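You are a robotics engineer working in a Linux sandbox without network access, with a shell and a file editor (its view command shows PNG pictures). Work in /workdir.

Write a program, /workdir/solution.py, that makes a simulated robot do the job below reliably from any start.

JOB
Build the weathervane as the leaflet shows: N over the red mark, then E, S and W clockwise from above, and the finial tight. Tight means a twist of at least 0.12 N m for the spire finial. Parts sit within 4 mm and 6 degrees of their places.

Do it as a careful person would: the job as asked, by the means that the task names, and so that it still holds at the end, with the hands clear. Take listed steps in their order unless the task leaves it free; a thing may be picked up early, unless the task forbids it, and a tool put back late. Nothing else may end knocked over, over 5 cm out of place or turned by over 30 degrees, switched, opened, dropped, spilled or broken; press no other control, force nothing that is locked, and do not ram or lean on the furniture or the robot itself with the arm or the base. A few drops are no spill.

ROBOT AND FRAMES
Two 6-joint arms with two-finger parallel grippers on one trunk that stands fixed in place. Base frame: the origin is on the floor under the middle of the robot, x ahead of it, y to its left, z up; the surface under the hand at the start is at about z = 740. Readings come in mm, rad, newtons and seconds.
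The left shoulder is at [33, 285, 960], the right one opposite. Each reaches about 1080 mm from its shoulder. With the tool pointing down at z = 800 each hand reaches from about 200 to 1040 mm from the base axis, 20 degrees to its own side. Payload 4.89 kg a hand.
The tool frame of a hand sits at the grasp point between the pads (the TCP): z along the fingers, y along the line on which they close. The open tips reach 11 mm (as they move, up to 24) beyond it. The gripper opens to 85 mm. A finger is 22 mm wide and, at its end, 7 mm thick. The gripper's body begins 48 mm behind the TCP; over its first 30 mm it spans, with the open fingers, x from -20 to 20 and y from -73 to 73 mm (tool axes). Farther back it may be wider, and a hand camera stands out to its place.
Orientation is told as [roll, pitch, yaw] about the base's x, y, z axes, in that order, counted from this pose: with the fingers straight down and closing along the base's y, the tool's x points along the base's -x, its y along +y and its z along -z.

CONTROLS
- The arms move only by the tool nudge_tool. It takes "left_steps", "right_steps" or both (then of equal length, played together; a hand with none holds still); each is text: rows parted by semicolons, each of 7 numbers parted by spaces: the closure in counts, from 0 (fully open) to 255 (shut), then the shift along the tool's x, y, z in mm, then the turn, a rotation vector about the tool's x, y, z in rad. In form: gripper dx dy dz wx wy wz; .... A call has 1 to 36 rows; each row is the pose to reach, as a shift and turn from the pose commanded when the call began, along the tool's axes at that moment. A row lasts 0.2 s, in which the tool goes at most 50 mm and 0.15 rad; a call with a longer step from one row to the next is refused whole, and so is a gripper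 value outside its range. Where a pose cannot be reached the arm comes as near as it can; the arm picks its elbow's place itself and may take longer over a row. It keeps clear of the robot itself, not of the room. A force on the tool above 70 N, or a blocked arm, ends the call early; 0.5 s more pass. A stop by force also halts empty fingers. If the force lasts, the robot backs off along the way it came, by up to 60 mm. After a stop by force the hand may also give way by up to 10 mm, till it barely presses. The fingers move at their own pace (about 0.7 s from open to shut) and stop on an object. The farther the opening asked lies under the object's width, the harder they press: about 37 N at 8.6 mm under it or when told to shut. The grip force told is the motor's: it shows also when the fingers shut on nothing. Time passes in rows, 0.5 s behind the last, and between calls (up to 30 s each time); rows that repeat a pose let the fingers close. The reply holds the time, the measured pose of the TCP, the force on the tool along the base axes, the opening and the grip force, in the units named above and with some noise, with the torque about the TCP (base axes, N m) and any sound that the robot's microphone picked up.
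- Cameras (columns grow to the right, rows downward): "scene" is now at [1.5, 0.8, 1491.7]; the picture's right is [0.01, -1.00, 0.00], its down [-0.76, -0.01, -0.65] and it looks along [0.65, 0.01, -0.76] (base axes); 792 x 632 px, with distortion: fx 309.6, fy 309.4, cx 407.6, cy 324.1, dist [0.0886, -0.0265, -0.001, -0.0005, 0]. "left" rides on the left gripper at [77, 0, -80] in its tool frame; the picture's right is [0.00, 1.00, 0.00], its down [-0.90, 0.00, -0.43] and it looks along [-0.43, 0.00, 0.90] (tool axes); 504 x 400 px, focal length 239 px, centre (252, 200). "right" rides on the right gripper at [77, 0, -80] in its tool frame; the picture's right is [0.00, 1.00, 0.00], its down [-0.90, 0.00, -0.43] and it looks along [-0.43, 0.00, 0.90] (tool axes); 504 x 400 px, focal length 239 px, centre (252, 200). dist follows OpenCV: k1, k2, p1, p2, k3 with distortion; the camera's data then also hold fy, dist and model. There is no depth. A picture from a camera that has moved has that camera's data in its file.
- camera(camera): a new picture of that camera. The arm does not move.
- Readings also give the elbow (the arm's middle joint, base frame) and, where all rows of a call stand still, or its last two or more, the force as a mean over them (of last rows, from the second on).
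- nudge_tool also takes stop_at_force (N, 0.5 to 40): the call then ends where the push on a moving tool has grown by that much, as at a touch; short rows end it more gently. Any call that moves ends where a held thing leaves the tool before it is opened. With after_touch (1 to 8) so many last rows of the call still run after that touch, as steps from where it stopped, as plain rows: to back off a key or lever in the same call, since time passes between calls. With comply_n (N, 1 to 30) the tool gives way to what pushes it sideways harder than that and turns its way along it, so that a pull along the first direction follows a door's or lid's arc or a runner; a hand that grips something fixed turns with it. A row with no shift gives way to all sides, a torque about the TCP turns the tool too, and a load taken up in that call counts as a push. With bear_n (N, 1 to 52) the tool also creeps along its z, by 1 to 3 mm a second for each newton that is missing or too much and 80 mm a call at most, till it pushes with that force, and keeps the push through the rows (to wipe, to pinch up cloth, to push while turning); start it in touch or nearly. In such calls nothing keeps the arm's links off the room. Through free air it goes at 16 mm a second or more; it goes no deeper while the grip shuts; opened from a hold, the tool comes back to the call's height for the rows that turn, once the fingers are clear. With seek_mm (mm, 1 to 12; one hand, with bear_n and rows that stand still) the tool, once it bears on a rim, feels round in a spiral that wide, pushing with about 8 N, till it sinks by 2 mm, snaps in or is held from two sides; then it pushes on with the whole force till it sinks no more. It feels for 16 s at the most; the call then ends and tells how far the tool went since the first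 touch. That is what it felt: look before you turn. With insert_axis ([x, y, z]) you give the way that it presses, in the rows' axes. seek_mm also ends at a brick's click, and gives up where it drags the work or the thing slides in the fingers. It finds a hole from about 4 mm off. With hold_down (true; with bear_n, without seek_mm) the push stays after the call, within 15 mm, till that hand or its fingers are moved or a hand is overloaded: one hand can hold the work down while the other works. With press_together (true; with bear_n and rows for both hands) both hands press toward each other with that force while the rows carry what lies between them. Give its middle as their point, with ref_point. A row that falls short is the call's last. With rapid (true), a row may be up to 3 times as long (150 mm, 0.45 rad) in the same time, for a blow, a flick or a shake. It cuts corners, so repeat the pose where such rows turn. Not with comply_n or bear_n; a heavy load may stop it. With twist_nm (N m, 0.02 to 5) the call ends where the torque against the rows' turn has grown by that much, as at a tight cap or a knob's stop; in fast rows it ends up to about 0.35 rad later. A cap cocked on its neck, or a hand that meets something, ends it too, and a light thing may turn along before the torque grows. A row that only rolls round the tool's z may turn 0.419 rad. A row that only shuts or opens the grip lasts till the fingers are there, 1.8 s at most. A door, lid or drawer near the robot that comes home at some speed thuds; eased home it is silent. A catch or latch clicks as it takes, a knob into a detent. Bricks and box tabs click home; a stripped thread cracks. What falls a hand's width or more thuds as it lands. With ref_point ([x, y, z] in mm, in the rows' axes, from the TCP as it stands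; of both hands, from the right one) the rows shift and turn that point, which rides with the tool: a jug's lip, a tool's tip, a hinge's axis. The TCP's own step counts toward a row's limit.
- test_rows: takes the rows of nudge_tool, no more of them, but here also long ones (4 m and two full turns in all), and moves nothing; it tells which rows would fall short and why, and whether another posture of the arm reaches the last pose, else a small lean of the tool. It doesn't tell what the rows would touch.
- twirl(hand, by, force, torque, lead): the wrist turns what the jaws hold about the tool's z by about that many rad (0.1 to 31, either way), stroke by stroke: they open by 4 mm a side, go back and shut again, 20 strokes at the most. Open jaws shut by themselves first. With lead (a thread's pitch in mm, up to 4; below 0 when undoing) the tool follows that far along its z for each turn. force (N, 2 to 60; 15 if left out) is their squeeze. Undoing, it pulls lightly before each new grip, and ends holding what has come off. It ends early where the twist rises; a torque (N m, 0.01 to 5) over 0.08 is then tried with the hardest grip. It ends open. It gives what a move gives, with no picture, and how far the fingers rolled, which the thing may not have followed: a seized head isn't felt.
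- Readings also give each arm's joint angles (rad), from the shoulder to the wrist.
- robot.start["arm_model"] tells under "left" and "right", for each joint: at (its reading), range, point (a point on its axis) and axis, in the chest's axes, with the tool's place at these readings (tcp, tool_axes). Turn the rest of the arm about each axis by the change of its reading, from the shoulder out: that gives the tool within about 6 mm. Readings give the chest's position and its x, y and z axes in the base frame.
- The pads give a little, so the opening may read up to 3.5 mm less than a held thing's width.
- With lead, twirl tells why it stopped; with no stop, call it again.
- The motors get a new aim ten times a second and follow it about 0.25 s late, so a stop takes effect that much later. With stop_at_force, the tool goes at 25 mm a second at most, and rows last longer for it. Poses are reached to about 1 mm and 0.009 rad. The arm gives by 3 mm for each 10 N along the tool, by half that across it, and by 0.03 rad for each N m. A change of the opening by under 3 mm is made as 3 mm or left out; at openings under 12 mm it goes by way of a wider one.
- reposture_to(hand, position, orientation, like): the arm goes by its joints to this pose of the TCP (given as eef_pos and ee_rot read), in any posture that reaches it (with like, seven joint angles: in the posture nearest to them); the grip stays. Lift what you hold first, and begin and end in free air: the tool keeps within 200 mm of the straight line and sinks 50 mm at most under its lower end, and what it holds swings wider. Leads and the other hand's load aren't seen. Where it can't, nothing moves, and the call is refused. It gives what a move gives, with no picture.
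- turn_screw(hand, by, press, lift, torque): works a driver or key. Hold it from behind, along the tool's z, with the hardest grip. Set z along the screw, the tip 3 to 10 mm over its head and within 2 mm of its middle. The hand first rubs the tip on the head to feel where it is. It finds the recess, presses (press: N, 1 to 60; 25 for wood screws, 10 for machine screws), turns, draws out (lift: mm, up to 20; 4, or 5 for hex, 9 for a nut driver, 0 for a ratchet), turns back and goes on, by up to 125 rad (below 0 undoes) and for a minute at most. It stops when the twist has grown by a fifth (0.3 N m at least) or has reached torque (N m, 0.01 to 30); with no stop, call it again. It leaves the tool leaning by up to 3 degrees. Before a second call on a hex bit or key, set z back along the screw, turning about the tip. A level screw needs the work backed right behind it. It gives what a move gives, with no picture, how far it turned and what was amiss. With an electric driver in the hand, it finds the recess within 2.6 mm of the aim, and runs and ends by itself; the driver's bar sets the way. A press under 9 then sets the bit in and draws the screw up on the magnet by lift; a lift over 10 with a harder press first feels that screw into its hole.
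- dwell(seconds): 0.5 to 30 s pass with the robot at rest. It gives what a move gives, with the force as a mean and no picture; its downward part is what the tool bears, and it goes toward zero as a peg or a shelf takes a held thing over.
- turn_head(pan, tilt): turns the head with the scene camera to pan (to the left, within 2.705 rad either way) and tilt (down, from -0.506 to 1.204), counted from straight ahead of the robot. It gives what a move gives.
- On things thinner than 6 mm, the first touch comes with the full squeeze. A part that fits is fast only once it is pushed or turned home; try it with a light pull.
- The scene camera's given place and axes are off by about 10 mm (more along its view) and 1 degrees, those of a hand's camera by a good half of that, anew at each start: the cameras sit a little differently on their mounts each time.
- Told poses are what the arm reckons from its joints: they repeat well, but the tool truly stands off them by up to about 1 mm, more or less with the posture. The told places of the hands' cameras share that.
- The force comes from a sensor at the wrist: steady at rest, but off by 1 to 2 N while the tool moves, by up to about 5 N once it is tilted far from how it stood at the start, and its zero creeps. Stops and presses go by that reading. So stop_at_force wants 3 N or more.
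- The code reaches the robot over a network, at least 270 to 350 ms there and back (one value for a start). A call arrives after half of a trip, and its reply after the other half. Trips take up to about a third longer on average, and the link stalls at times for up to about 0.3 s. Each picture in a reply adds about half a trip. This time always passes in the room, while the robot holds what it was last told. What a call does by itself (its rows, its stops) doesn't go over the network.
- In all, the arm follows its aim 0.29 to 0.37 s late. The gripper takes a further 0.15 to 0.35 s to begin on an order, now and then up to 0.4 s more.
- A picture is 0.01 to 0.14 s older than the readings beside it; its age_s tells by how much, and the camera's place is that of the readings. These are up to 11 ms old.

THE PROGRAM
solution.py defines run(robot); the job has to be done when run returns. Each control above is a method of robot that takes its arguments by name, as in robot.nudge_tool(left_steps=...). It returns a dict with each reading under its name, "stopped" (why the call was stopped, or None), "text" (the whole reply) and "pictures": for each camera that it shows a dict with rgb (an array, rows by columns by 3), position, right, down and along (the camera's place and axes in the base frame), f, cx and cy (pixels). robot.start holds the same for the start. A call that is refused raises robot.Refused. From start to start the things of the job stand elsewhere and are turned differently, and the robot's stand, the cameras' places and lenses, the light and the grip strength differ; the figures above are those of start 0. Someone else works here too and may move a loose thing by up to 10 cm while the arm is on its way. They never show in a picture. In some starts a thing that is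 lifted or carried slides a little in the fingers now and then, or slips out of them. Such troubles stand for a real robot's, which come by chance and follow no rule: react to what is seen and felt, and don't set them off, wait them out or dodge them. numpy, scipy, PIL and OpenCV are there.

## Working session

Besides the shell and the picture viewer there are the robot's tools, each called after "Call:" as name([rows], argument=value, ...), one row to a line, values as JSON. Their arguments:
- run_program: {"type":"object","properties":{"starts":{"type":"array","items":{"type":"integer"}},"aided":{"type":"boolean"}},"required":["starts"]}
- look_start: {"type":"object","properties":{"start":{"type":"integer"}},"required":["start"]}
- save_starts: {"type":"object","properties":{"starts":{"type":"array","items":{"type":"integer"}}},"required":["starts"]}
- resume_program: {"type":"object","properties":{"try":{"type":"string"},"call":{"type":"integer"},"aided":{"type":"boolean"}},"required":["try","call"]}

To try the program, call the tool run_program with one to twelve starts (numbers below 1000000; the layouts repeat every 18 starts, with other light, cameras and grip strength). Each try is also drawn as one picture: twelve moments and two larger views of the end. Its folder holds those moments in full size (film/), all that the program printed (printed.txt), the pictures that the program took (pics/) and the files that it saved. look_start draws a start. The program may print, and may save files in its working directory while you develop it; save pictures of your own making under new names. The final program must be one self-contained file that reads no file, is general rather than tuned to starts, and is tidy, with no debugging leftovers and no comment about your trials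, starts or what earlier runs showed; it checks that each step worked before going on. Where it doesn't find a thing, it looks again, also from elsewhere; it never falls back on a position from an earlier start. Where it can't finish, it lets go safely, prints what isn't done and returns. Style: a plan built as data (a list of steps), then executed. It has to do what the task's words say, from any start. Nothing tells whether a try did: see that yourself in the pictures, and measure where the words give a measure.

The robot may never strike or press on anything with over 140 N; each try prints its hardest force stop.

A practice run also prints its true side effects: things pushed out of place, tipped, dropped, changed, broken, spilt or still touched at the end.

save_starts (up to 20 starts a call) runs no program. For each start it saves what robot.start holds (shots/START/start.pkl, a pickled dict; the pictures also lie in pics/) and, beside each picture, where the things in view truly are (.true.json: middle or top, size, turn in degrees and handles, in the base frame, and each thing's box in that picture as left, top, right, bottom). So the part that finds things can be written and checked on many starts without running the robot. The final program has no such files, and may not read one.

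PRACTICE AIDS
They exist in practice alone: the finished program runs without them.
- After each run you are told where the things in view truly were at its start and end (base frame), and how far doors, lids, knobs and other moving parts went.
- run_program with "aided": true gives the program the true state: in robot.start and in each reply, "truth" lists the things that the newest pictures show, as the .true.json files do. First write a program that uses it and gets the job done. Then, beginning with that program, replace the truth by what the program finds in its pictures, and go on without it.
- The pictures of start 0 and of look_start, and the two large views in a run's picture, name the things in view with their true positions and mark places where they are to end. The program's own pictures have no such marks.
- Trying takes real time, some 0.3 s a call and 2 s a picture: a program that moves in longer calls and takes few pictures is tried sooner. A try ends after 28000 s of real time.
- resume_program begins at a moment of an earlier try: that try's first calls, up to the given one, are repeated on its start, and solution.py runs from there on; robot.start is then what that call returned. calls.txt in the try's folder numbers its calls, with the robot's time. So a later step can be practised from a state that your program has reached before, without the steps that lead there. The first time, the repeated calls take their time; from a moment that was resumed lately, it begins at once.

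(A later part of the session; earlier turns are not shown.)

View /tmp/a.png

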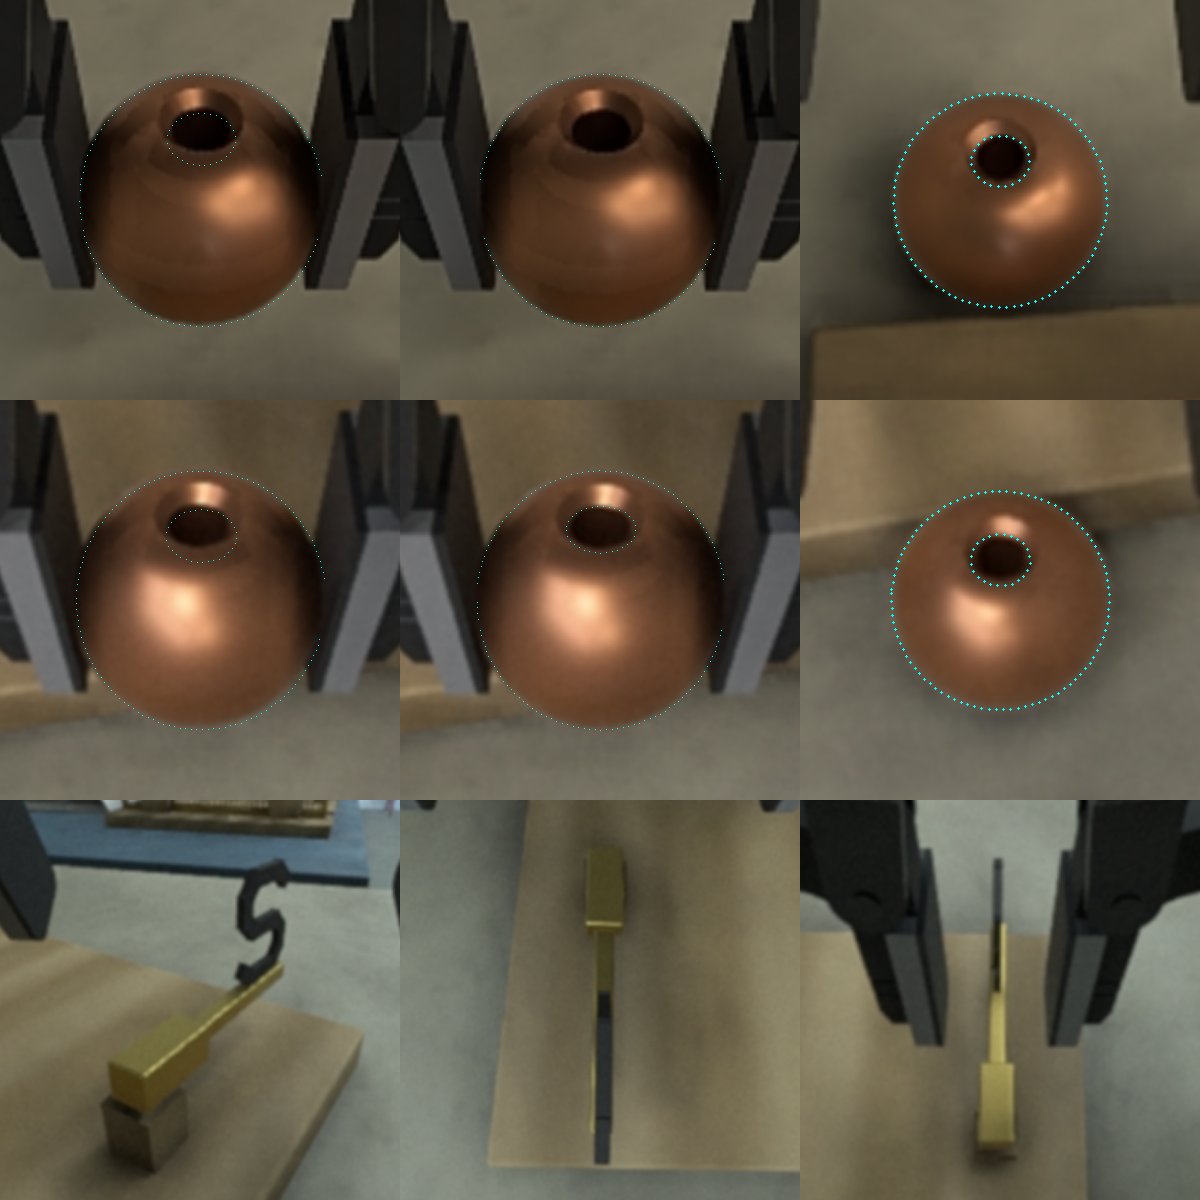

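```bash
cd /workdir/dev; ls; wc -l s*.py; cat build.py; cat sub.py; cat c2.py
```

```text
bak1
bak2
bak3
bak4
bak5
build.py
c2.py
cal.pkl
common.py
digest.py
drop.py
e1.py
e2.py
e3.py
e4.py
h_drop.py
h_lie.py
ld.py
m2.sh
md.sh
md1.sh
mock.py
old_vision.py
pf2.py
res.py
s0_dev.py
s1_geometry.py
s2_shapes.py
s3_vision.py
s4_arm.py
s5_world.py
s6_grips.py
s7_look.py
s8_job.py
show.py
sub.py
t1.py
t2.py
t_cal.py
t_drop.py
why.py
x_jam.py
x_t2.py
x_t3.py
x_torque.py
xlib.py
    25 s0_dev.py
   100 s1_geometry.py
   238 s2_shapes.py
   364 s3_vision.py
   296 s4_arm.py
   213 s5_world.py
   124 s6_grips.py
   212 s7_look.py
   505 s8_job.py
    19 show.py
     4 sub.py
  2100 total
import sys,glob,re
final='final' in sys.argv
fs=sorted(glob.glob('/workdir/dev/s[1-9]_*.py'))
parts=[open(f).read().strip('\n') for f in fs]
if not final: parts.insert(1,open('/workdir/dev/s0_dev.py').read())
s='\n\n\n'.join(parts)+'\n'
if final: s=''.join(l for l in s.splitlines(True) if not l.rstrip().endswith('# dev'))
for a in sys.argv[1:]:
    if a.endswith('.py'): s+='\n\n'+open(a).read()
open('/workdir/solution.py','w').write(s); compile(s,'solution.py','exec'); print(len(s.splitlines()),'lines')
def sub(f,a,b):
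    s=open('/workdir/dev/'+f).read(); assert s.count(a)==1,(f,a,s.count(a)); open('/workdir/dev/'+f,'w').write(s.replace(a,b))
def cut(f,a,b,new):
    s=open('/workdir/dev/'+f).read(); i=s.index(a); j=s.index(b,i) if b else len(s); open('/workdir/dev/'+f,'w').write(s[:i]+new+s[j:])
import pickle,sys,os,time
D_='/workdir/dev/'
exec(''.join(open(D_+f).read() for f in ('s1_geometry.py','s2_shapes.py','s3_vision.py','s4_arm.py')+(('s5_world.py',) if os.path.exists(D_+'s5_world.py') else ())))
np.set_printoptions(precision=2,suppress=True,linewidth=170)
NAMES={'foot':'weathervane foot','large globe':'large globe','hub':'compass hub','small globe':'small globe','ring':'nylon bearing ring','arrow':'wind arrow','N':'north arm','E':'east arm','S':'south arm','W':'west arm','finial':'spire finial','globe board':'globe board','letter board':'letter board','leaflet':'weathervane leaflet'}
CAL=pickle.load(open('/workdir/dev/cal.pkl','rb'))
def loadall(r,cal=True):
    D=pickle.load(open(r+'/data.pkl','rb')); cams={h:Camera() for h in SIDE}; V=[]
    for p in D:
        v=View(p,cams[p['hand']],p['tool'][:3,3],p['gap']); v.tag=p['tag']; v.side=p['hand']; v.truth=p.get('truth'); v.rgb=p['rgb']; V.append(v)
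    for h in cams:
        if cal: cams[h].correction=CAL[r][0][h]
        cams[h].balance([v for v in V if v.side==h and v.tag=='survey'])
    return V,CAL[r][1],cams
def overlay(v,scene,sc=4,crop=None,pad=12,size=None,draw=True,others=()):
    Os=[v.outline(Thing(*t),[x for x in scene if x is not t]+list(others)) for t in scene]; Os=[o for o in Os if o]
    P=np.vstack([o.pixels for o in Os]) if Os else np.array([[252,200.]])
    if crop is None:
        c=(P.min(0)+P.max(0))/2; r=(P.max(0)-P.min(0)).max()/2+pad; crop=np.r_[c-r,c+r]
    if size: sc=size/(crop[2]-crop[0])
    W,H=int(round((crop[2]-crop[0])*sc)),int(round((crop[3]-crop[1])*sc))
    M=np.array([[-sc,0,crop[2]*sc],[0,-sc,crop[3]*sc]],float)
    im=cv2.warpAffine(v.smooth[:,:,::-1].astype(np.uint8),M,(W,H),flags=cv2.INTER_CUBIC)
    if draw:
      for q in P@M[:,:2].T+M[:,2]: cv2.circle(im,(int(round(q[0])),int(round(q[1]))),0 if sc<3 else 1,(255,255,0),-1)
    return im
def sheet(ims,cols,out='/tmp/a.png'):
    H=max(i.shape[0] for i in ims);W=max(i.shape[1] for i in ims)
    ims=[np.pad(i,((0,H-i.shape[0]),(0,W-i.shape[1]),(0,0))) for i in ims]
    while len(ims)%cols: ims.append(ims[0]*0)
    cv2.imwrite(out,np.vstack([np.hstack(ims[i:i+cols]) for i in range(0,len(ims),cols)]))
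COL=np.array([(60,100,150),(0,80,255),(0,255,255),(0,255,0),(255,0,255),(255,0,0),(255,255,255),(255,200,100),(0,110,0)])
def painted(v): return (np.einsum('phw,pc->hwc',v.paints,COL).clip(0,255)*(0.4+0.6*v.open[...,None])).astype(np.uint8)[::-1,::-1]
import glob,json
def shots(r):
    r=glob.glob(f'/workdir/runs/{r}*')[0]; S=[];f=open(r+'/shots.pkl','rb')
    try:
        while 1: S.append(pickle.load(f))
    except EOFError: pass
    ps=[p for p in sorted(glob.glob(r+'/pics/*.png'),key=lambda p:int(os.path.basename(p).split('_')[0])) if not os.path.basename(p).startswith('000_') and 'scene' not in p]
    ps=ps[len(ps)-len(S):]
    last={p['hand']:p for p in S}; cams={h:Camera() for h in SIDE}
    for h in last: cams[h].correction=last[h]['correction']; cams[h].tone=last[h]['tone']
    class L:
        def __len__(s): return len(S)
        def __getitem__(s,i):
            if isinstance(i,slice): return [s[k] for k in range(*i.indices(len(S)))]
            p=dict(S[i],rgb=cv2.imread(ps[i])[:,:,::-1]); v=View(p,cams[p['hand']],p['tool'][:3,3],p['gap']); v.p=p; v.frames=p['frames']; v.name=os.path.basename(ps[i]); return v
    return L()
def full(v,extra=(),sc=1,crop=(0,0,504,400)): return overlay(v,[(SHAPES[n],f) for n,f in v.frames.items()]+list(extra),sc,crop)
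```

```bash
cd /workdir/dev; cat s0_dev.py s1_geometry.py s2_shapes.py
```

```text
import pickle, time, re, base64
np.set_printoptions(precision=1, suppress=True, linewidth=200)
VERBOSE = False
TRUTH = {}
LOG = []
SHOTS = []
NAMES={'foot':'weathervane foot','large globe':'large globe','hub':'compass hub','small globe':'small globe','ring':'nylon bearing ring','arrow':'wind arrow','N':'north arm','E':'east arm','S':'south arm','W':'west arm','finial':'spire finial','globe board':'globe board','letter board':'letter board','leaflet':'weathervane leaflet'}
def note(*a):
    t = ' '.join('%.2f' % x if isinstance(x, (float, np.floating)) else str(x) for x in a)
    LOG.append(t)
    with open('log.txt', 'a') as f: f.write('[%d] %s\n' % (len(SHOTS) - 1, t))
def keep(arm, reply):
    TRUTH.update({t['name']: t for t in reply.get('truth') or []})
    p = dict(reply['pictures'][arm.hand]); p.update(hand=arm.hand, tool=arm.tool, gap=arm.gap, tag='', truth=dict(TRUTH), correction=arm.camera.correction, tone=arm.camera.tone, load=arm.load and arm.load.frame, frames=dict(DEV['builder'].bench.frames), table=DEV['builder'].bench.table, mounted=list(DEV['builder'].bench.mounted))
    p['rgb'] = None
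    SHOTS.append(p)
    with open('shots.pkl', 'ab') as f: pickle.dump(p, f)
DEV = {}
def against(n, f):
    t = TRUTH.get(NAMES[n])
    if not t: return '%s@%s' % (n, f[:3, 3])
    P = SHAPES[n].points; c = (P.min(0) + P.max(0)) / 2
    return '%s d%s tilt %.0f/%d yaw %.1f' % (n, carried(f, c) - t['centre'], angle_between(f[:3, 2], UP), t['tilt'], wrapped(heading(f[:3, 0]) - t['yaw'], 90 if n == 'hub' else 360) if n not in GLOBES + ('ring', 'finial') else 0)

"""Builds the weathervane in the leaflet's order.

Every thing on the table has a model made of convex solids. The hand cameras
are calibrated on the foot, the models are fitted to their pictures, and each
part is gripped, measured again in the fingers, lowered on to its seat by feel
and checked there. Lengths are in mm, angles in degrees unless named otherwise,
and poses are 4 x 4 matrices.
"""
from collections import Counter, namedtuple
from contextlib import suppress
from copy import copy
from functools import cached_property, lru_cache
from itertools import chain, islice, product

import cv2
import numpy as np
from scipy.optimize import linear_sum_assignment
from scipy.spatial import ConvexHull, cKDTree
from scipy.spatial.transform import Rotation

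TABLE = 740.0
UP = np.array([0.0, 0.0, 1.0])


class Trouble(Exception):
    """A step went otherwise than it should."""


# ---------------------------------------------------------------- geometry

def pose(rotation=None, position=(0, 0, 0)):
    result = np.eye(4)
    if rotation is not None:
        result[:3, :3] = rotation
    result[:3, 3] = position
    return result


def shift(x=0.0, y=0.0, z=0.0):
    return pose(None, (x, y, z))


def turn(axis, degrees):
    return pose(Rotation.from_euler(axis, degrees, degrees=True).as_matrix())


def screw(step):
    """The pose given by a shift and a rotation vector in rad."""
    return pose(Rotation.from_rotvec(step[3:]).as_matrix(), step[:3])


def unscrew(frame):
    return np.r_[frame[:3, 3], Rotation.from_matrix(frame[:3, :3]).as_rotvec()]


def inverse(frame):
    return pose(frame[:3, :3].T, -frame[:3, :3].T @ frame[:3, 3])


def carried(frame, points):
    return np.asarray(points) @ frame[:3, :3].T + frame[:3, 3]


def unit(vectors):
    return vectors / (np.linalg.norm(vectors, axis=-1, keepdims=True) + 1e-12)


def angle_between(a, b):
    return np.degrees(np.arccos(np.clip(unit(a) @ unit(b), -1, 1)))


def wrapped(degrees, period=360):
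    return (degrees + period / 2) % period - period / 2


def heading(vector):
    return np.degrees(np.arctan2(vector[1], vector[0]))


def difference(a, b):
    """How far apart two poses are, in mm and in degrees."""
    step = unscrew(inverse(a) @ b)
    return np.linalg.norm(step[:3]), np.degrees(np.linalg.norm(step[3:]))


def between(a, b, share):
    return a @ screw(share * unscrew(inverse(a) @ b))


def pointed(frame, axis):
    """The frame swung about its origin so that its z lies along the axis."""
    swing = unit(np.cross(frame[:3, 2], axis)) * np.radians(angle_between(frame[:3, 2], axis))
    return pose(Rotation.from_rotvec(swing).as_matrix() @ frame[:3, :3], frame[:3, 3])


def tool_pose(position, facing=0.0, slant=0.0):
    """Fingers down, then slanted towards the heading with the camera underneath."""
    return shift(*position) @ turn("z", facing) @ turn("y", 180 - slant)


# ---------------------------------------------------------------- shapes

PAINTS = ("wood", "copper", "brass", "green", "red", "dark", "white", "steel", "paper", "hole")


class Solid:
    """A convex piece of one paint. The dark floor of a hole opens along `facing`."""

    def __init__(self, points, paint, facing=None):
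        self.points = np.asarray(points, float)
        self.paint = paint
        self.facing = facing
        self.hull = ConvexHull(self.points)
        self.planes = np.unique(self.hull.equations.round(5), axis=0)
        self.middle = self.points.mean(0)
        self.radius = np.linalg.norm(self.points - self.middle, axis=1).max()

    def placed(self, frame):
        facing = None if self.facing is None else frame[:3, :3] @ self.facing
        return Solid(carried(frame, self.points), self.paint, facing)

    def shows(self, eye):
        return self.facing is None or unit(eye - self.middle) @ self.facing > 0.6

    def entry(self, eye, rays):
        """The distance along each unit ray to the solid; infinite where the ray misses."""
        distance = np.full(len(rays), np.inf)
        near = np.linalg.norm(np.cross(rays, self.middle - eye), axis=1) < self.radius
        if near.any() and self.shows(eye):
            slope = rays[near] @ self.planes[:, :3].T
            cut = -(self.planes @ np.r_[eye, 1]) / np.where(slope == 0, 1e-12, slope)
            first = np.where(slope < 0, cut, 0).max(1)
            last = np.where(slope >= 0, cut, np.inf).min(1)
            sunk = 0 if self.facing is None else 6
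            distance[near] = np.where(first < last, first - sunk, np.inf)
        return distance

    def holds(self, points):
        return (points @ self.planes[:, :3].T + self.planes[:, 3]).max(1) < 0

    def scatter(self, count, random):
        """Random points of the surface and their normals."""
        corners, normals = self.points[self.hull.simplices], self.hull.equations[:, :3]
        areas = np.linalg.norm(np.cross(corners[:, 1] - corners[:, 0], corners[:, 2] - corners[:, 0]), axis=1)
        if self.facing is not None:
            areas = areas * (normals @ self.facing > 0.9)
        picks = np.searchsorted(np.cumsum(areas), (np.arange(count) + 0.5) / count * areas.sum())
        return np.einsum("nk,nkj->nj", random.dirichlet((1, 1, 1), count), corners[picks]), normals[picks]

    def surface(self, spacing):
        points = []
        for a, b, c in self.points[self.hull.simplices]:
            n = int(max(np.linalg.norm(d) for d in (a - b, b - c, c - a)) / spacing * 1.5) + 1
            u, v = np.triu_indices(n + 1)
            points.append(a + np.outer(u / n, b - c) + np.outer(v / n, c - a))
        points = np.vstack(points)
        return points[np.unique(np.floor(points / spacing), axis=0, return_index=True)[1]]


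class Shape:
    """A thing's solids, with its origin at the middle of its seating face and z up."""

    def __init__(self, solids, spacing=2.5):
        self.solids = solids
        self.spacing = spacing
        self.points = np.vstack([s.points for s in solids])
        self.boxes = np.array([(s.points.min(0), s.points.max(0)) for s in solids])
        self.middle = self.boxes[0].mean(0)
        self.balls = np.array([(*s.middle, s.radius) for s in solids])

    def in_line(self, eye, rays):
        """The solids that some of the unit rays may meet."""
        towards = self.balls[:, :3] - eye
        nearest = (towards @ rays.T).max(1)
        met = (towards ** 2).sum(1) - np.maximum(nearest, 0) ** 2 < self.balls[:, 3] ** 2
        return [solid for solid, hit in zip(self.solids, met) if hit]

    @cached_property
    def surface(self):
        return np.vstack([s.surface(self.spacing) for s in self.solids if s.facing is None])

    @cached_property
    def skin(self):
        """Outer points with their normals and paints; small solids get more than their share."""
        random = np.random.default_rng(0)
        shares = np.sqrt([s.hull.area for s in self.solids])
        rows = []
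        for solid, share in zip(self.solids, shares / shares.sum()):
            points, normals = solid.scatter(int(500 * share) + 1, random)
            for other in self.solids:
                if other is not solid and solid.facing is None:
                    sunk = 0 if other.facing is None else (points - other.middle) @ other.facing
                    probes = points + 0.3 * normals if other.facing is None else (
                        points - np.outer(np.where(abs(sunk) < 3, sunk, 0), other.facing))
                    outside = ~other.holds(probes)
                    points, normals = points[outside], normals[outside]
            rows.append(np.c_[points, normals, np.full(len(points), PAINTS.index(solid.paint))])
        rows = np.vstack(rows).astype(np.float32)
        return rows[:, :3], rows[:, 3:6], rows[:, 6].astype(int)


def box(xs, ys, zs, paint, facing=None):
    return Solid(list(product(xs, ys, zs)), paint, facing)


def square(half, zs, paint, facing=None):
    return box((-half, half), (-half, half), zs, paint, facing)


def lathe(profile, paint, facing=None, sides=24):
    """A solid of revolution about z, from (radius, height) pairs."""
    angles = np.arange(sides) * 2 * np.pi / sides
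    return Solid([(r * np.cos(a), r * np.sin(a), z) for r, z in profile for a in angles], paint, facing)


def post(radius, zs, paint, facing=None):
    return lathe([(radius, z) for z in zs], paint, facing)


def rod(radius, xs, z, paint):
    return post(radius, xs, paint).placed(shift(z=z) @ turn("y", 90))


def plate(outline, half, paint):
    """An upright sheet, from the (x, z) corners of its outline."""
    return Solid([(x, y, z) for x, z in outline for y in (-half, half)], paint)


def prism(half, outline, paint):
    """A solid along x, from the (y, z) corners of its cross-section."""
    return Solid([(x, y, z) for x in (-half, half) for y, z in outline], paint)


def strokes(line, width, half, paint):
    """The upright sheets that draw a polyline of (x, z) points."""
    sheets = []
    for a, b in zip(np.array(line[:-1], float), np.array(line[1:], float)):
        side = unit(b - a)[::-1] * (width / 2, -width / 2)
        sheets.append(plate([a - side, a + side, b - side, b + side], half, paint))
    return sheets


def globe(radius, height, bore, sunk):
    rim = np.arcsin(height / 2 / radius)
    profile = [(radius * np.cos(a), height / 2 + radius * np.sin(a)) for a in np.linspace(-rim, rim, 15)]
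    return Shape([lathe(profile, "copper", sides=32),
                  post(bore, (height - sunk - 0.1, height - sunk), "hole", UP),
                  post(bore, (sunk, sunk + 0.1), "hole", -UP)])


def foot_shape():
    def frustum(levels, paint):
        return Solid([(x * half, y * half, z) for half, z in levels for x in (-1, 1) for y in (-1, 1)], paint)
    mark = [(x, y, z) for x, y in ((42.5, 18.2), (42.5, -18.2), (68, 0)) for z in (14, 14.5)]
    return Shape([frustum(((40.4, 14), (12.1, 50)), "green"), Solid(mark, "red"),
                  frustum(((68.5, 0), (70, 1.5), (70, 12.4), (68.4, 14)), "dark"),
                  square(4.5, (50, 126), "steel"), post(4, (126, 210.4), "steel"),
                  lathe([(2.8, 210.4), (2.8, 218.5), (1.8, MAST_TOP)], "steel")])


def hub_shape():
    spoke = [box((11, 26), (-3.5, 3.5), (0, 13), "brass"),
             square(6.5, (0, SOCKET_TOP), "brass").placed(shift(SOCKET_OUT)),
             square(3.4, (SOCKET_TOP - 2.1, SOCKET_TOP - 2), "hole", UP).placed(shift(SOCKET_OUT))]
    return Shape([post(12, (0, 26), "brass")]
                 + [s.placed(turn("z", a)) for a in (0, 90, 180, 270) for s in spoke])


def letter_shape(lines, paint):
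    """A letter arm, with its origin at the root of the peg and x towards the letter."""
    return Shape([box((-5.2, 22.3), (-6, 6), (0, 11.8), "brass"), square(3, (-PEG, 0), "brass"),
                  box((22.3, 78.5), (-2.4, 2.4), (3, 9), "brass")]
                 + [s for line in lines for s in strokes(line, 5, 1.5, paint)])


def arrow_shape():
    feather = [(-x, 22.3 + side * z) for x, z in ((46, 0), (67, 14), (88, 19.5), (111.5, 16), (135, 0))
               for side in (-1, 1)]
    return Shape([post(8.5, (0, 33.3), "brass"), post(4.3, (33.2, 33.3), "hole", UP),
                  rod(3, (-71, -8), 22.3, "copper"), rod(3, (8, 87), 22.3, "copper"),
                  plate([(81, 5.8), (81, 38.8), (126, 22.3)], 2, "brass"), plate(feather, 0.7, "green")])


def board_shape(half_x, half_y, pegs):
    return Shape([box((-half_x, half_x), (-half_y, half_y), (0, 18), "wood")]
                 + [peg.placed(shift(x, y, 18)) for x, y, peg in pegs], 4.0)


MAST_TOP = 219.5
PITCH = 1.0
SOCKET_OUT = 32.0
SOCKET_TOP = 20.0
PEG = 18.0
LETTER_SOCKETS = [(x, y) for x in (-96, 29) for y in (-75, 75)]
RING_PEG, ARROW_PEG = (-7.5, 10), (-12.5, 95)

SHAPES = {
    "foot": foot_shape(),
    "large globe": globe(28, 52, 7.3, 3.0),
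    "hub": hub_shape(),
    "N": letter_shape([[(50.7, 9.3), (50.7, 44.4), (77.1, 9.3), (77.1, 44.4)]], "red"),
    "E": letter_shape([[(50.6, 8.4), (50.6, 46)], [(50.6, 43.5), (78.5, 43.5)], [(50.6, 27.2), (73, 27.2)],
                       [(50.6, 10.9), (78.5, 10.9)]], "dark"),
    "S": letter_shape([[(78.1, 38.4), (71.9, 43.4), (55.4, 43.4), (50.2, 37.7), (50.2, 32.4), (55.4, 27.2),
                        (71.9, 27.2), (77.1, 22), (77.1, 16.7), (71.9, 11), (55.4, 11), (49.2, 16)]], "dark"),
    "W": letter_shape([[(47.5, 44.7), (55.3, 9.4), (63.5, 36.8), (71.7, 9.4), (79.5, 44.7)]], "dark"),
    "small globe": globe(19.8, 36, 5.0, 3.2),
    "ring": Shape([post(11, (0, 12), "white")]),
    "arrow": arrow_shape(),
    "finial": Shape([lathe([(11.4, 0), (11.4, 12.5), (4, 18)], "brass"),
                     lathe([(3.5, 18), (7.2, 24.5), (0.7, 44)], "brass")]),
    "globe board": board_shape(102.5, 125, [(-42, -76, post(4, (0, 20), "wood")),
                                            (66.5, -89, post(6, (0, 20), "wood")),
                                            (67, 0.5, post(4, (0, 20), "wood")),
                                            (*RING_PEG, post(5, (0, 10), "wood")),
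                                            (*ARROW_PEG, post(6, (0, 14), "wood"))]),
    "letter board": board_shape(120, 110, [(x, y, square(7.8, (0, 17.8), "wood")) for x, y in LETTER_SOCKETS]),
    "leaflet": Shape([prism(210, [(-96.5, 0), (-92.5, 0), (55, 265), (59, 265)], "paper"),
                      prism(128, [(-88, 0), (90, 0), (22, 200)], "steel"),
                      box((-210, 210), (-90, 96.5), (0, 3), "steel")], 8.0),
}
LETTERS = ("N", "E", "S", "W")
GLOBES = ("large globe", "small globe")
SELF_RIGHTING = ("ring", "finial")
ROUND = (*GLOBES, *SELF_RIGHTING)
FLAT = ("foot", "leaflet", "globe board", "letter board")
STOCK = {"globe board": [(("ring",), shift(*RING_PEG, 28)), (("arrow",), shift(*ARROW_PEG, 32))],
         "letter board": [(LETTERS, shift(x, y, 36)) for x, y in LETTER_SOCKETS]}


@lru_cache(maxsize=None)
def symmetries(name):
    """The turns of a part that leave it looking the same."""
    turns = [turn("z", yaw) for yaw in range(0, 360, 90 if name == "hub" else 15 if name in ROUND else 360)]
    if name in (*GLOBES, "ring"):
        middle = SHAPES[name].middle
        turns += [shift(*middle) @ turn("x", 180) @ shift(*-middle) @ other for other in turns]
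    return turns
```

```bash
cd /workdir/dev; cat s3_vision.py
```

```text
# ---------------------------------------------------------------- pictures

MOUNT = shift(77, 0, -80.4) @ turn("y", -25.49) @ turn("z", 90)
PADS = shift(z=10)
Thing = namedtuple("Thing", "shape frame")
Outline = namedtuple("Outline", "points pixels normals paints")


def ramp(values, low, high):
    return np.clip((values - low) / (high - low), 0, 1)


class Camera:
    """What is learnt of a hand camera: its offset from the told place, and the table's colour in it."""

    def __init__(self):
        self.correction = np.eye(4)
        self.tone = np.zeros(3, np.float32)

    def balance(self, views):
        spots = np.array(list(product(range(400, 1000, 15), range(-500, 500, 15), [TABLE])))
        colours = np.log(np.vstack([view.read(view.smooth, spots)[view.sees(spots)] for view in views]) + 6)
        self.tone = np.median(colours - colours[:, 1:2], axis=0) + np.median(colours[:, 1])


class View:
    """A picture of a hand camera, with the hand's pose and opening at that moment."""

    def __init__(self, picture, camera, tcp, gap):
        self.smooth = cv2.GaussianBlur(picture["rgb"].astype(np.float32), (0, 0), 0.6)
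        self.size = np.array(self.smooth.shape[1::-1])
        self.focal = picture["f"]
        self.centre = np.array([picture["cx"], picture["cy"]]) - 0.5
        axes = np.c_[picture["right"], picture["down"], picture["along"]]
        self.tool = pose(axes @ MOUNT[:3, :3].T, tcp)
        self.camera = camera
        self.gap = gap
        self.hand = [Thing(hand_shape(round(gap)), self.tool)]

    @property
    def frame(self):
        return self.tool @ MOUNT @ self.camera.correction

    def project(self, local):
        """Pixels of points in the camera's frame."""
        return local[..., :2] / np.maximum(local[..., 2:], 5) * self.focal + self.centre

    def pixels(self, points):
        return self.project(carried(inverse(self.frame), points))

    def rays(self, pixels):
        return unit(np.c_[(pixels - self.centre) / self.focal, np.ones(len(pixels))]) @ self.frame[:3, :3].T

    def read(self, image, points):
        columns, rows = np.clip(self.pixels(points).round(), 0, self.size - 1).astype(int).T
        return image[rows, columns]

    def sees(self, points):
        return self.read(self.open, points) > 0

    def cover(self, things):
        """The pixels that the things' solids cover, for each paint."""
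        masks = np.zeros((len(PAINTS), *self.size[::-1]), np.uint8)
        for shape, frame in things:
            for solid in shape.solids:
                local = carried(inverse(self.frame) @ frame, solid.points)
                if local[:, 2].max() > 20:
                    corners = cv2.convexHull(self.project(local).round().astype(np.int32))
                    cv2.fillConvexPoly(masks[PAINTS.index(solid.paint)], corners, 1)
        return masks

    @property
    def open(self):
        """The pixels that show the room rather than the hand."""
        hidden = cv2.dilate(self.cover(self.hand).max(0), np.ones((5, 5)))
        return np.pad(1 - hidden[1:-1, 1:-1], 1)

    @cached_property
    def paints(self):
        """For each paint and pixel, how much the pixel looks like that paint, from 0 to 1."""
        r, light, b = np.moveaxis(np.log(self.smooth + 6) - self.camera.tone, 2, 0)
        warm, yellow = r - light, light - b
        green = ramp(-warm, 0.14, 0.28) * ramp(yellow, -0.2, -0.1)
        red = ramp(warm - 1.2 * yellow, 0.25, 0.45)
        copper = ramp(warm - 0.7 * yellow, 0.05, 0.12) * ramp(warm, 0.14, 0.22) * (1 - red)
        brass = ramp(yellow - warm, 0.08, 0.18) * ramp(yellow, 0.12, 0.22) * (1 - green)
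        plain = np.clip(1 - green - red - copper - brass, 0, 1)
        dark = plain * ramp(-light, 0.5, 0.8) * ramp(-warm - yellow, -0.4, -0.25)
        wood = (plain - dark) * ramp(warm + yellow, 0.08, 0.18)
        grey = plain - dark - wood
        around = cv2.medianBlur(self.smooth[:, :, 1].astype(np.uint8), 81) + 6.0
        white = grey * ramp(0.3 * np.log(np.maximum((self.smooth[:, :, 1] + 6) / around, 1)) - yellow, 0.04, 0.075)
        steel = grey * ramp(-warm - yellow, 0.05, 0.12) * ramp(-light, -0.1, 0.1)
        sheet = grey * ramp(-yellow, 0.02, 0.05) * ramp(light, -0.3, -0.1)
        ink = cv2.morphologyEx(self.smooth[:, :, 1], cv2.MORPH_BLACKHAT, np.ones((7, 7))) > 20
        paper = cv2.morphologyEx(sheet, cv2.MORPH_CLOSE, np.ones((9, 9)))
        paper *= ramp(cv2.GaussianBlur(paper * ink, (0, 0), 20), 0.005, 0.02)
        closed = cv2.morphologyEx(light, cv2.MORPH_CLOSE, np.ones((31, 31)))
        hole = ramp(closed - light, 0.25, 0.55) * ramp(-light, 0.6, 1.0)
        glare = ramp(self.smooth[:, :, :2].min(2), 225, 245) * cv2.dilate(cv2.blur(brass, (3, 3)), np.ones((31, 31)))
        return np.array([wood, copper * (1 - hole / 2), np.maximum(brass, 0.7 * glare), green, red, dark, white, steel,
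                         paper, hole], np.float32)

    def evidence(self, others):
        """What speaks for and against each paint; nothing where the hand or other things are seen."""
        masks = np.array([cv2.dilate(mask, np.ones((5, 5))) for mask in self.cover(others)])
        return (self.paints - 0.3) * self.open * (1 - np.minimum(2 * (masks * self.paints).max(0), 1))

    def cast(self, things, pixels):
        """For each pixel the distance to the first solid of the things, and that solid."""
        rays = self.rays(pixels)
        depth, first = np.full(len(rays), np.inf), np.full(len(rays), None)
        for shape, frame in (*self.hand, *things):
            eye, local = carried(inverse(frame), self.frame[:3, 3]), rays @ frame[:3, :3]
            for solid in shape.in_line(eye, local):
                entry = solid.entry(eye, local)
                first[entry < depth] = solid
                depth = np.minimum(depth, entry)
        return depth, first

    def outline(self, thing, others):
        """Visible points of the thing's outlines, with their outward normals in the picture."""
        to_camera = inverse(self.frame) @ thing.frame
        eye = inverse(to_camera)[:3, 3]
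        points, normals, solids = [], [], []
        for solid in thing.shape.solids:
            local = carried(to_camera, solid.points)
            if local[:, 2].min() < 10 or not solid.shows(eye):
                continue
            pixels = self.project(local)
            a = cv2.convexHull(pixels.astype(np.float32), returnPoints=False)[:, 0]
            b = np.roll(a, -1)
            lengths = np.linalg.norm(pixels[b] - pixels[a], axis=1)
            ends = np.cumsum(lengths)
            marks = np.arange(1, ends[-1], max(2, ends[-1] / 250))
            edge = np.searchsorted(ends, marks)
            share = ((ends[edge] - marks) / lengths[edge])[:, None]
            points.append(solid.points[a[edge]] * share + solid.points[b[edge]] * (1 - share))
            normals.append(unit(pixels[b[edge]] - pixels[a[edge]])[:, ::-1] * (1, -1))
            solids += [solid] * len(edge)
        if not solids:
            return None
        points, normals, solids = np.vstack(points), np.vstack(normals), np.array(solids)
        pixels = self.project(carried(to_camera, points))
        depth, met = self.cast([thing, *others], np.vstack([pixels - 0.4 * normals, pixels + 2 * normals]))
        count = len(points)
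        keep = (met[:count] == solids) & [not b or b.paint != a.paint for a, b in zip(solids, met[count:])]
        keep &= ((depth[count:] > np.linalg.norm(points - eye, axis=1) - 6)
                 | [s.facing is not None for s in solids])
        keep &= ((pixels > 3) & (pixels < self.size - 4)).all(1)
        paints = np.array([PAINTS.index(s.paint) for s in solids])
        return Outline(points[keep], pixels[keep], normals[keep], paints[keep]) if keep.any() else None

    def pads(self):
        """The outlines of the open fingers' pads, along their far sides and their tips."""
        points, normals = [], []
        for side, ends in product((1, -1), ([(-11, -18), (-11, 5)], [(-6, 10.8), (6, 10.8)])):
            points.append(np.insert(np.linspace(*ends, 12), 1, side * (self.gap / 2 + 0.15), axis=1))
            first, last = self.pixels(carried(self.tool, points[-1][[0, -1]]))
            normals += [side * unit(last - first)[::-1] * (1, -1)] * 12
        points = np.vstack(points)
        return Outline(points, self.pixels(carried(self.tool, points)), np.array(normals),
                       np.full(len(points), PAINTS.index("dark")))

    def edges(self, line, reach):
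        """How far along its normal each outline point's edge lies, and how clear that edge is."""
        steps = np.arange(-reach - 3, reach + 3.1, 0.5)
        spots = (line.pixels[:, None] + line.normals[:, None] * steps[:, None]).astype(np.float32)
        colour = cv2.remap(self.smooth, spots, None, cv2.INTER_CUBIC, borderMode=cv2.BORDER_REPLICATE)
        change = colour[:, 7:-5] - colour[:, 5:-7]
        grey = change.mean(2, keepdims=True)
        strength = np.sqrt(grey[..., 0] ** 2 + 4 * ((change - grey) ** 2).sum(2))
        columns, rows = np.moveaxis(np.clip(spots.round(), 0, self.size - 1).astype(int), 2, 0)
        paint = self.paints[line.paints[:, None], rows, columns]
        inside = np.maximum(paint[:, 2:-10], paint[:, 4:-8])
        trust = 0.1 + np.clip(inside - np.minimum(paint[:, 9:-3], paint[:, 12:]), 0, 1)
        steps, each = steps[6:-6], np.arange(len(spots))
        peak = (strength[:, 1:-1] >= np.maximum(strength[:, :-2], strength[:, 2:]))
        merit = (np.sqrt(strength) * trust * np.exp(-(steps / reach) ** 2))[:, 1:-1] * peak
        best = 1 + merit.argmax(1)
        before, top, after = (strength[each, best + k] for k in (-1, 0, 1))
        offset = steps[best] + 0.25 * np.clip((before - after) / np.minimum(before - 2 * top + after, -1e-6), -1, 1)
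        return offset, peak.any(1) * ramp(top, 0, 8) ** 2 * np.minimum(2 * trust[each, best], 1)


@lru_cache(maxsize=None)
def hand_shape(gap, camera=False):
    boxes = hand_boxes(gap) if camera else np.delete(hand_boxes(gap), (3, 4, 5), axis=0)
    return Shape([Solid(corners, "dark") for corners in box_corners(boxes)], 3.0)


# ---------------------------------------------------------------- fitting

def fit(thing, views, others, slack, pivot=None, reaches=(6, 4, 3, 2), camera=None):
    """The pose that lays the thing's outlines on the pictures' edges, and the share of them that match.

    slack holds the expected shifts and turns along the pivot's axes. A given camera is calibrated too,
    on the thing and on its own hand's pads.
    Blur may shift all edges outwards or inwards, which is fitted along with the pose.
    """
    shape, frame = thing
    pivot = frame @ shift(*shape.middle) if pivot is None else pivot
    stiffness = 1 / np.r_[slack[:3], np.radians(slack[3:]), 8, 8, 8, 0.012, 0.012, 0.012, 0.5] ** 2
    moved, matched = np.zeros(6), 0.0
    for reach in reaches:
        lines = [(view, view.outline(Thing(shape, frame), others), frame) for view in views]
        if not any(line for _, line, _ in lines):
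            return frame, 0.0
        rows = []
        for view, line, base in lines + [(view, view.pads(), view.tool) for view in views if view.camera is camera]:
            if line:
                local = carried(inverse(view.frame) @ base, line.points)
                pull = np.c_[line.normals, -(line.normals * local[:, :2]).sum(1) / local[:, 2]]
                pull *= view.focal / local[:, 2:]
                to_pivot = inverse(pivot @ screw(moved)) @ view.frame
                along = pull @ to_pivot[:3, :3].T * (base is frame)
                mount = -np.c_[pull, np.cross(local, pull)] * (view.camera is camera)
                rows.append(np.c_[along, np.cross(carried(to_pivot, local), along), mount, np.ones(len(local)),
                                  np.transpose(view.edges(line, reach))])
        slopes, offsets, clarity = np.split(np.vstack(rows), (13, 14), axis=1)
        offsets, clarity = offsets[:, 0], clarity[:, 0]
        so_far = np.r_[moved, unscrew(camera.correction) if camera else np.zeros(6), 0]
        step = np.zeros(13)
        for scale in reach / np.array([2, 2, 3, 4, 4, 4]):
            weights = 0.25 * clarity / (1 + ((offsets - slopes @ step) / scale) ** 2)
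            step = np.linalg.solve(slopes.T @ (slopes * weights[:, None]) + np.diag(stiffness),
                                   slopes.T @ (weights * offsets) - stiffness * so_far)
        moved = unscrew(screw(moved) @ screw(step[:6]))
        frame = screw(unscrew(pivot @ screw(moved) @ inverse(pivot) @ thing.frame))
        if camera:
            camera.correction = camera.correction @ screw(step[6:12])
        matched = np.mean(clarity * (abs(offsets - slopes @ step) < 1.2))
    return frame, matched


def exposure(thing, view, others):
    """How well the view shows each point of the thing's skin."""
    points, normals = carried(thing.frame, thing.shape.skin[0]), thing.shape.skin[1] @ thing.frame[:3, :3].T
    sight = view.frame[:3, 3] - points
    in_front = view.cast([thing, *others], view.pixels(points))[0] > np.linalg.norm(sight, axis=1) - 8
    return np.maximum((unit(sight) * normals).sum(1), 0) * view.sees(points) * in_front


def support(thing, views, others, least=0.05):
    """The share of the thing's visible skin that shows its paint; less if under the least share is in view."""
    points, paints = carried(thing.frame, thing.shape.skin[0]), thing.shape.skin[2]
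    seen = total = 0.0
    for view in views:
        weights = exposure(thing, view, others)
        seen += weights @ view.read(np.moveaxis(view.paints, 0, 2), points)[np.arange(len(points)), paints]
        total += weights.sum()
    return seen / max(total, least * len(points))


def scores(shape, frames, clues):
    """For each pose, how much the clues (pairs of view and evidence) speak for the shape standing so."""
    points, normals, paints = shape.skin
    result = np.zeros(len(frames))
    for view, evidence in clues:
        relative = (inverse(view.frame) @ frames).astype(np.float32)
        x, y, z = np.moveaxis(relative[:, :3, :3] @ points.T + relative[:, :3, 3:], 1, 0)
        zoom = np.float32(view.focal) / np.maximum(z, 5)
        columns, rows = (np.clip(a * zoom + np.float32(c + 0.5), 0, n - 1).astype(np.int32)
                         for a, c, n in zip((x, y), view.centre, view.size))
        sight = -np.einsum("nji,nj->ni", relative[:, :3, :3], relative[:, :3, 3]) - shape.middle
        result += (np.maximum(unit(sight) @ normals.T, 0) * evidence[paints, rows, columns]).sum(1)
    return result


def jiggled(frames, middle, spread, random):
    """The poses shifted and turned at random about a point of theirs, along the room's axes."""
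    steps = random.normal(size=(len(frames), 6)) * spread
    result = frames.copy()
    result[:, :3, :3] = Rotation.from_rotvec(steps[:, 3:], degrees=True).as_matrix() @ frames[:, :3, :3]
    result[:, :3, 3] += steps[:, :3] + (frames - result)[:, :3, :3] @ middle
    return result


def anneal(shape, frames, clues, spread):
    """The best pose that grows out of the given ones by ever finer random changes, and its score."""
    random = np.random.default_rng(0)
    for share in (1, 0.7, 0.5, 0.35, 0.25, 0.15, 0.1):
        frames = frames[np.argsort(-scores(shape, frames, clues))[:20]]
        quarters = [frames[:3] @ shift(*shape.middle) @ turn("z", a) @ shift(*-shape.middle) for a in (90, 180, 270)]
        parents = np.repeat(np.vstack([frames, *quarters]), 10, axis=0)
        frames = np.vstack([frames, *quarters, jiggled(parents, shape.middle, share * np.array(spread), random)])
    final = scores(shape, frames, clues)
    return frames[final.argmax()], final.max()


def sightings(shape, clues, spots, count):
    """The spots of a grid where most views show the paint of the shape's first solid."""
    solid = shape.solids[0]
    flat = spots.reshape(-1, 3)
    votes = sum(view.read(evidence[PAINTS.index(solid.paint)], flat) for view, evidence in clues)
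    blur = solid.radius / 3 / np.linalg.norm(spots[1, 0, 0] - spots[0, 0, 0])
    votes = cv2.GaussianBlur(np.maximum(votes, 0).reshape(spots.shape[:3]), (0, 0), blur).ravel()
    found = []
    while len(found) < count and votes.max() > 0.1:
        found.append(flat[votes.argmax()])
        votes[np.linalg.norm((flat - found[-1])[:, :2], axis=1) < max(30, solid.radius)] = 0
    return found


def bore_seen(globe, views):
    """The globe's pose with its bore on the dark spot that the views show; None if they show none."""
    shape, frame = globe
    centred = frame @ shift(*shape.middle)
    count = np.arange(2000)
    heights, angles = count / 1000 - 0.9995, count * np.pi * (3 - np.sqrt(5))
    axes = np.c_[np.sqrt(1 - heights[:, None] ** 2) * np.c_[np.cos(angles), np.sin(angles)], heights]
    apart = np.degrees(np.arccos(np.clip(axes @ axes.T, -1, 1)))
    core, rim = apart < 11, (apart > 21) & (apart < 30)
    spot = core / core.sum(1, keepdims=True) - 3 * rim / rim.sum(1, keepdims=True)
    votes, clearest = np.zeros((2, len(axes)))
    for view, end in product(views, (1, -1)):
        points = centred[:3, 3] + end * axes * (shape.middle[2] - 1)
        square = ramp(end * (unit(view.frame[:3, 3] - points) * axes).sum(1), 0.35, 0.55)
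        dark = np.where(view.sees(points), view.read(view.paints[PAINTS.index("hole")], points), 1)
        clearest = np.maximum(clearest, square * (spot @ dark))
        votes += square * view.sees(points) * (np.maximum(spot @ dark, 0) - 0.2)
    best = votes.argmax()
    note("bore", votes[best], clearest[best])  # dev
    if votes[best] < 0.3 or clearest[best] < 0.65:
        return None
    axis = np.maximum(votes - 0.6 * votes[best], 0) * (apart[best] < 15) @ axes
    return pointed(centred, axis * np.sign(axis @ frame[:3, 2])) @ shift(*-shape.middle)


def measured(load, views, others):
    """A held thing with its pose in the hand as the views show it, the first being that hand's own; None if hidden.

    It can slide and turn between the pads. One view cannot tell how far off it is, so with only one a slide is
    taken to have gone downwards.
    """
    (shape, held), tool = load, views[0].tool
    shown, whole = (exposure(Thing(shape, tool @ held), views[0], hiding).sum() for hiding in (others, []))
    if shown < 0.6 * whole:
        note("load hidden")  # dev
        return None
    pads = tool @ PADS @ turn("y", np.degrees(np.arctan2(-tool[2, 0], -tool[2, 2])))
    sideways = 0.7 if len(views) == 1 else 5
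    swing = 1 if any(shape is SHAPES[name] for name in GLOBES) else 3

    def refined(start):
        pivot = pose(pads[:3, :3], carried(start, shape.middle))
        frame, matched = fit(Thing(shape, start), views, others, (sideways, 0.3, 3, 0.3, swing, 0.3), pivot,
                             (10, 6, 4, 3, 2))
        slide = unscrew(inverse(pads) @ frame @ inverse(tool @ held) @ pads)
        unlikely = abs(slide[0]) / sideways / 40 + abs(slide[2]) / 400 + abs(slide[4]) / 9
        return matched * support(Thing(shape, frame), views, others) - unlikely, frame

    merit, frame = refined(tool @ held)
    note("load", len(views), merit, unscrew(inverse(pads) @ frame @ inverse(tool @ held) @ pads) * [1, 1, 1, 57, 57, 57])  # dev
    slides = np.array([shift(x, 0, z) @ turn("y", angle)
                       for angle in range(-60, 61, 5) for x in range(-12, 13, 3) for z in range(-9, 19, 2)])
    starts = pads @ slides @ inverse(pads) @ tool @ held
    order = np.argsort(-scores(shape, starts, [(view, view.evidence(others)) for view in views]))
    for start in starts[np.r_[order[slides[order, 0, 3] == 0][:4:2], order[:9:3]]]:
        better, other = refined(start)
        if better > max(merit + 0.03, 0.35) and np.dot(difference(other, frame), (2, 1)) > 5:
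            merit, frame = better, other
            note("  slid", merit, unscrew(inverse(pads) @ frame @ inverse(tool @ held) @ pads) * [1, 1, 1, 57, 57, 57])  # dev
    return Thing(shape, inverse(tool) @ frame)
```

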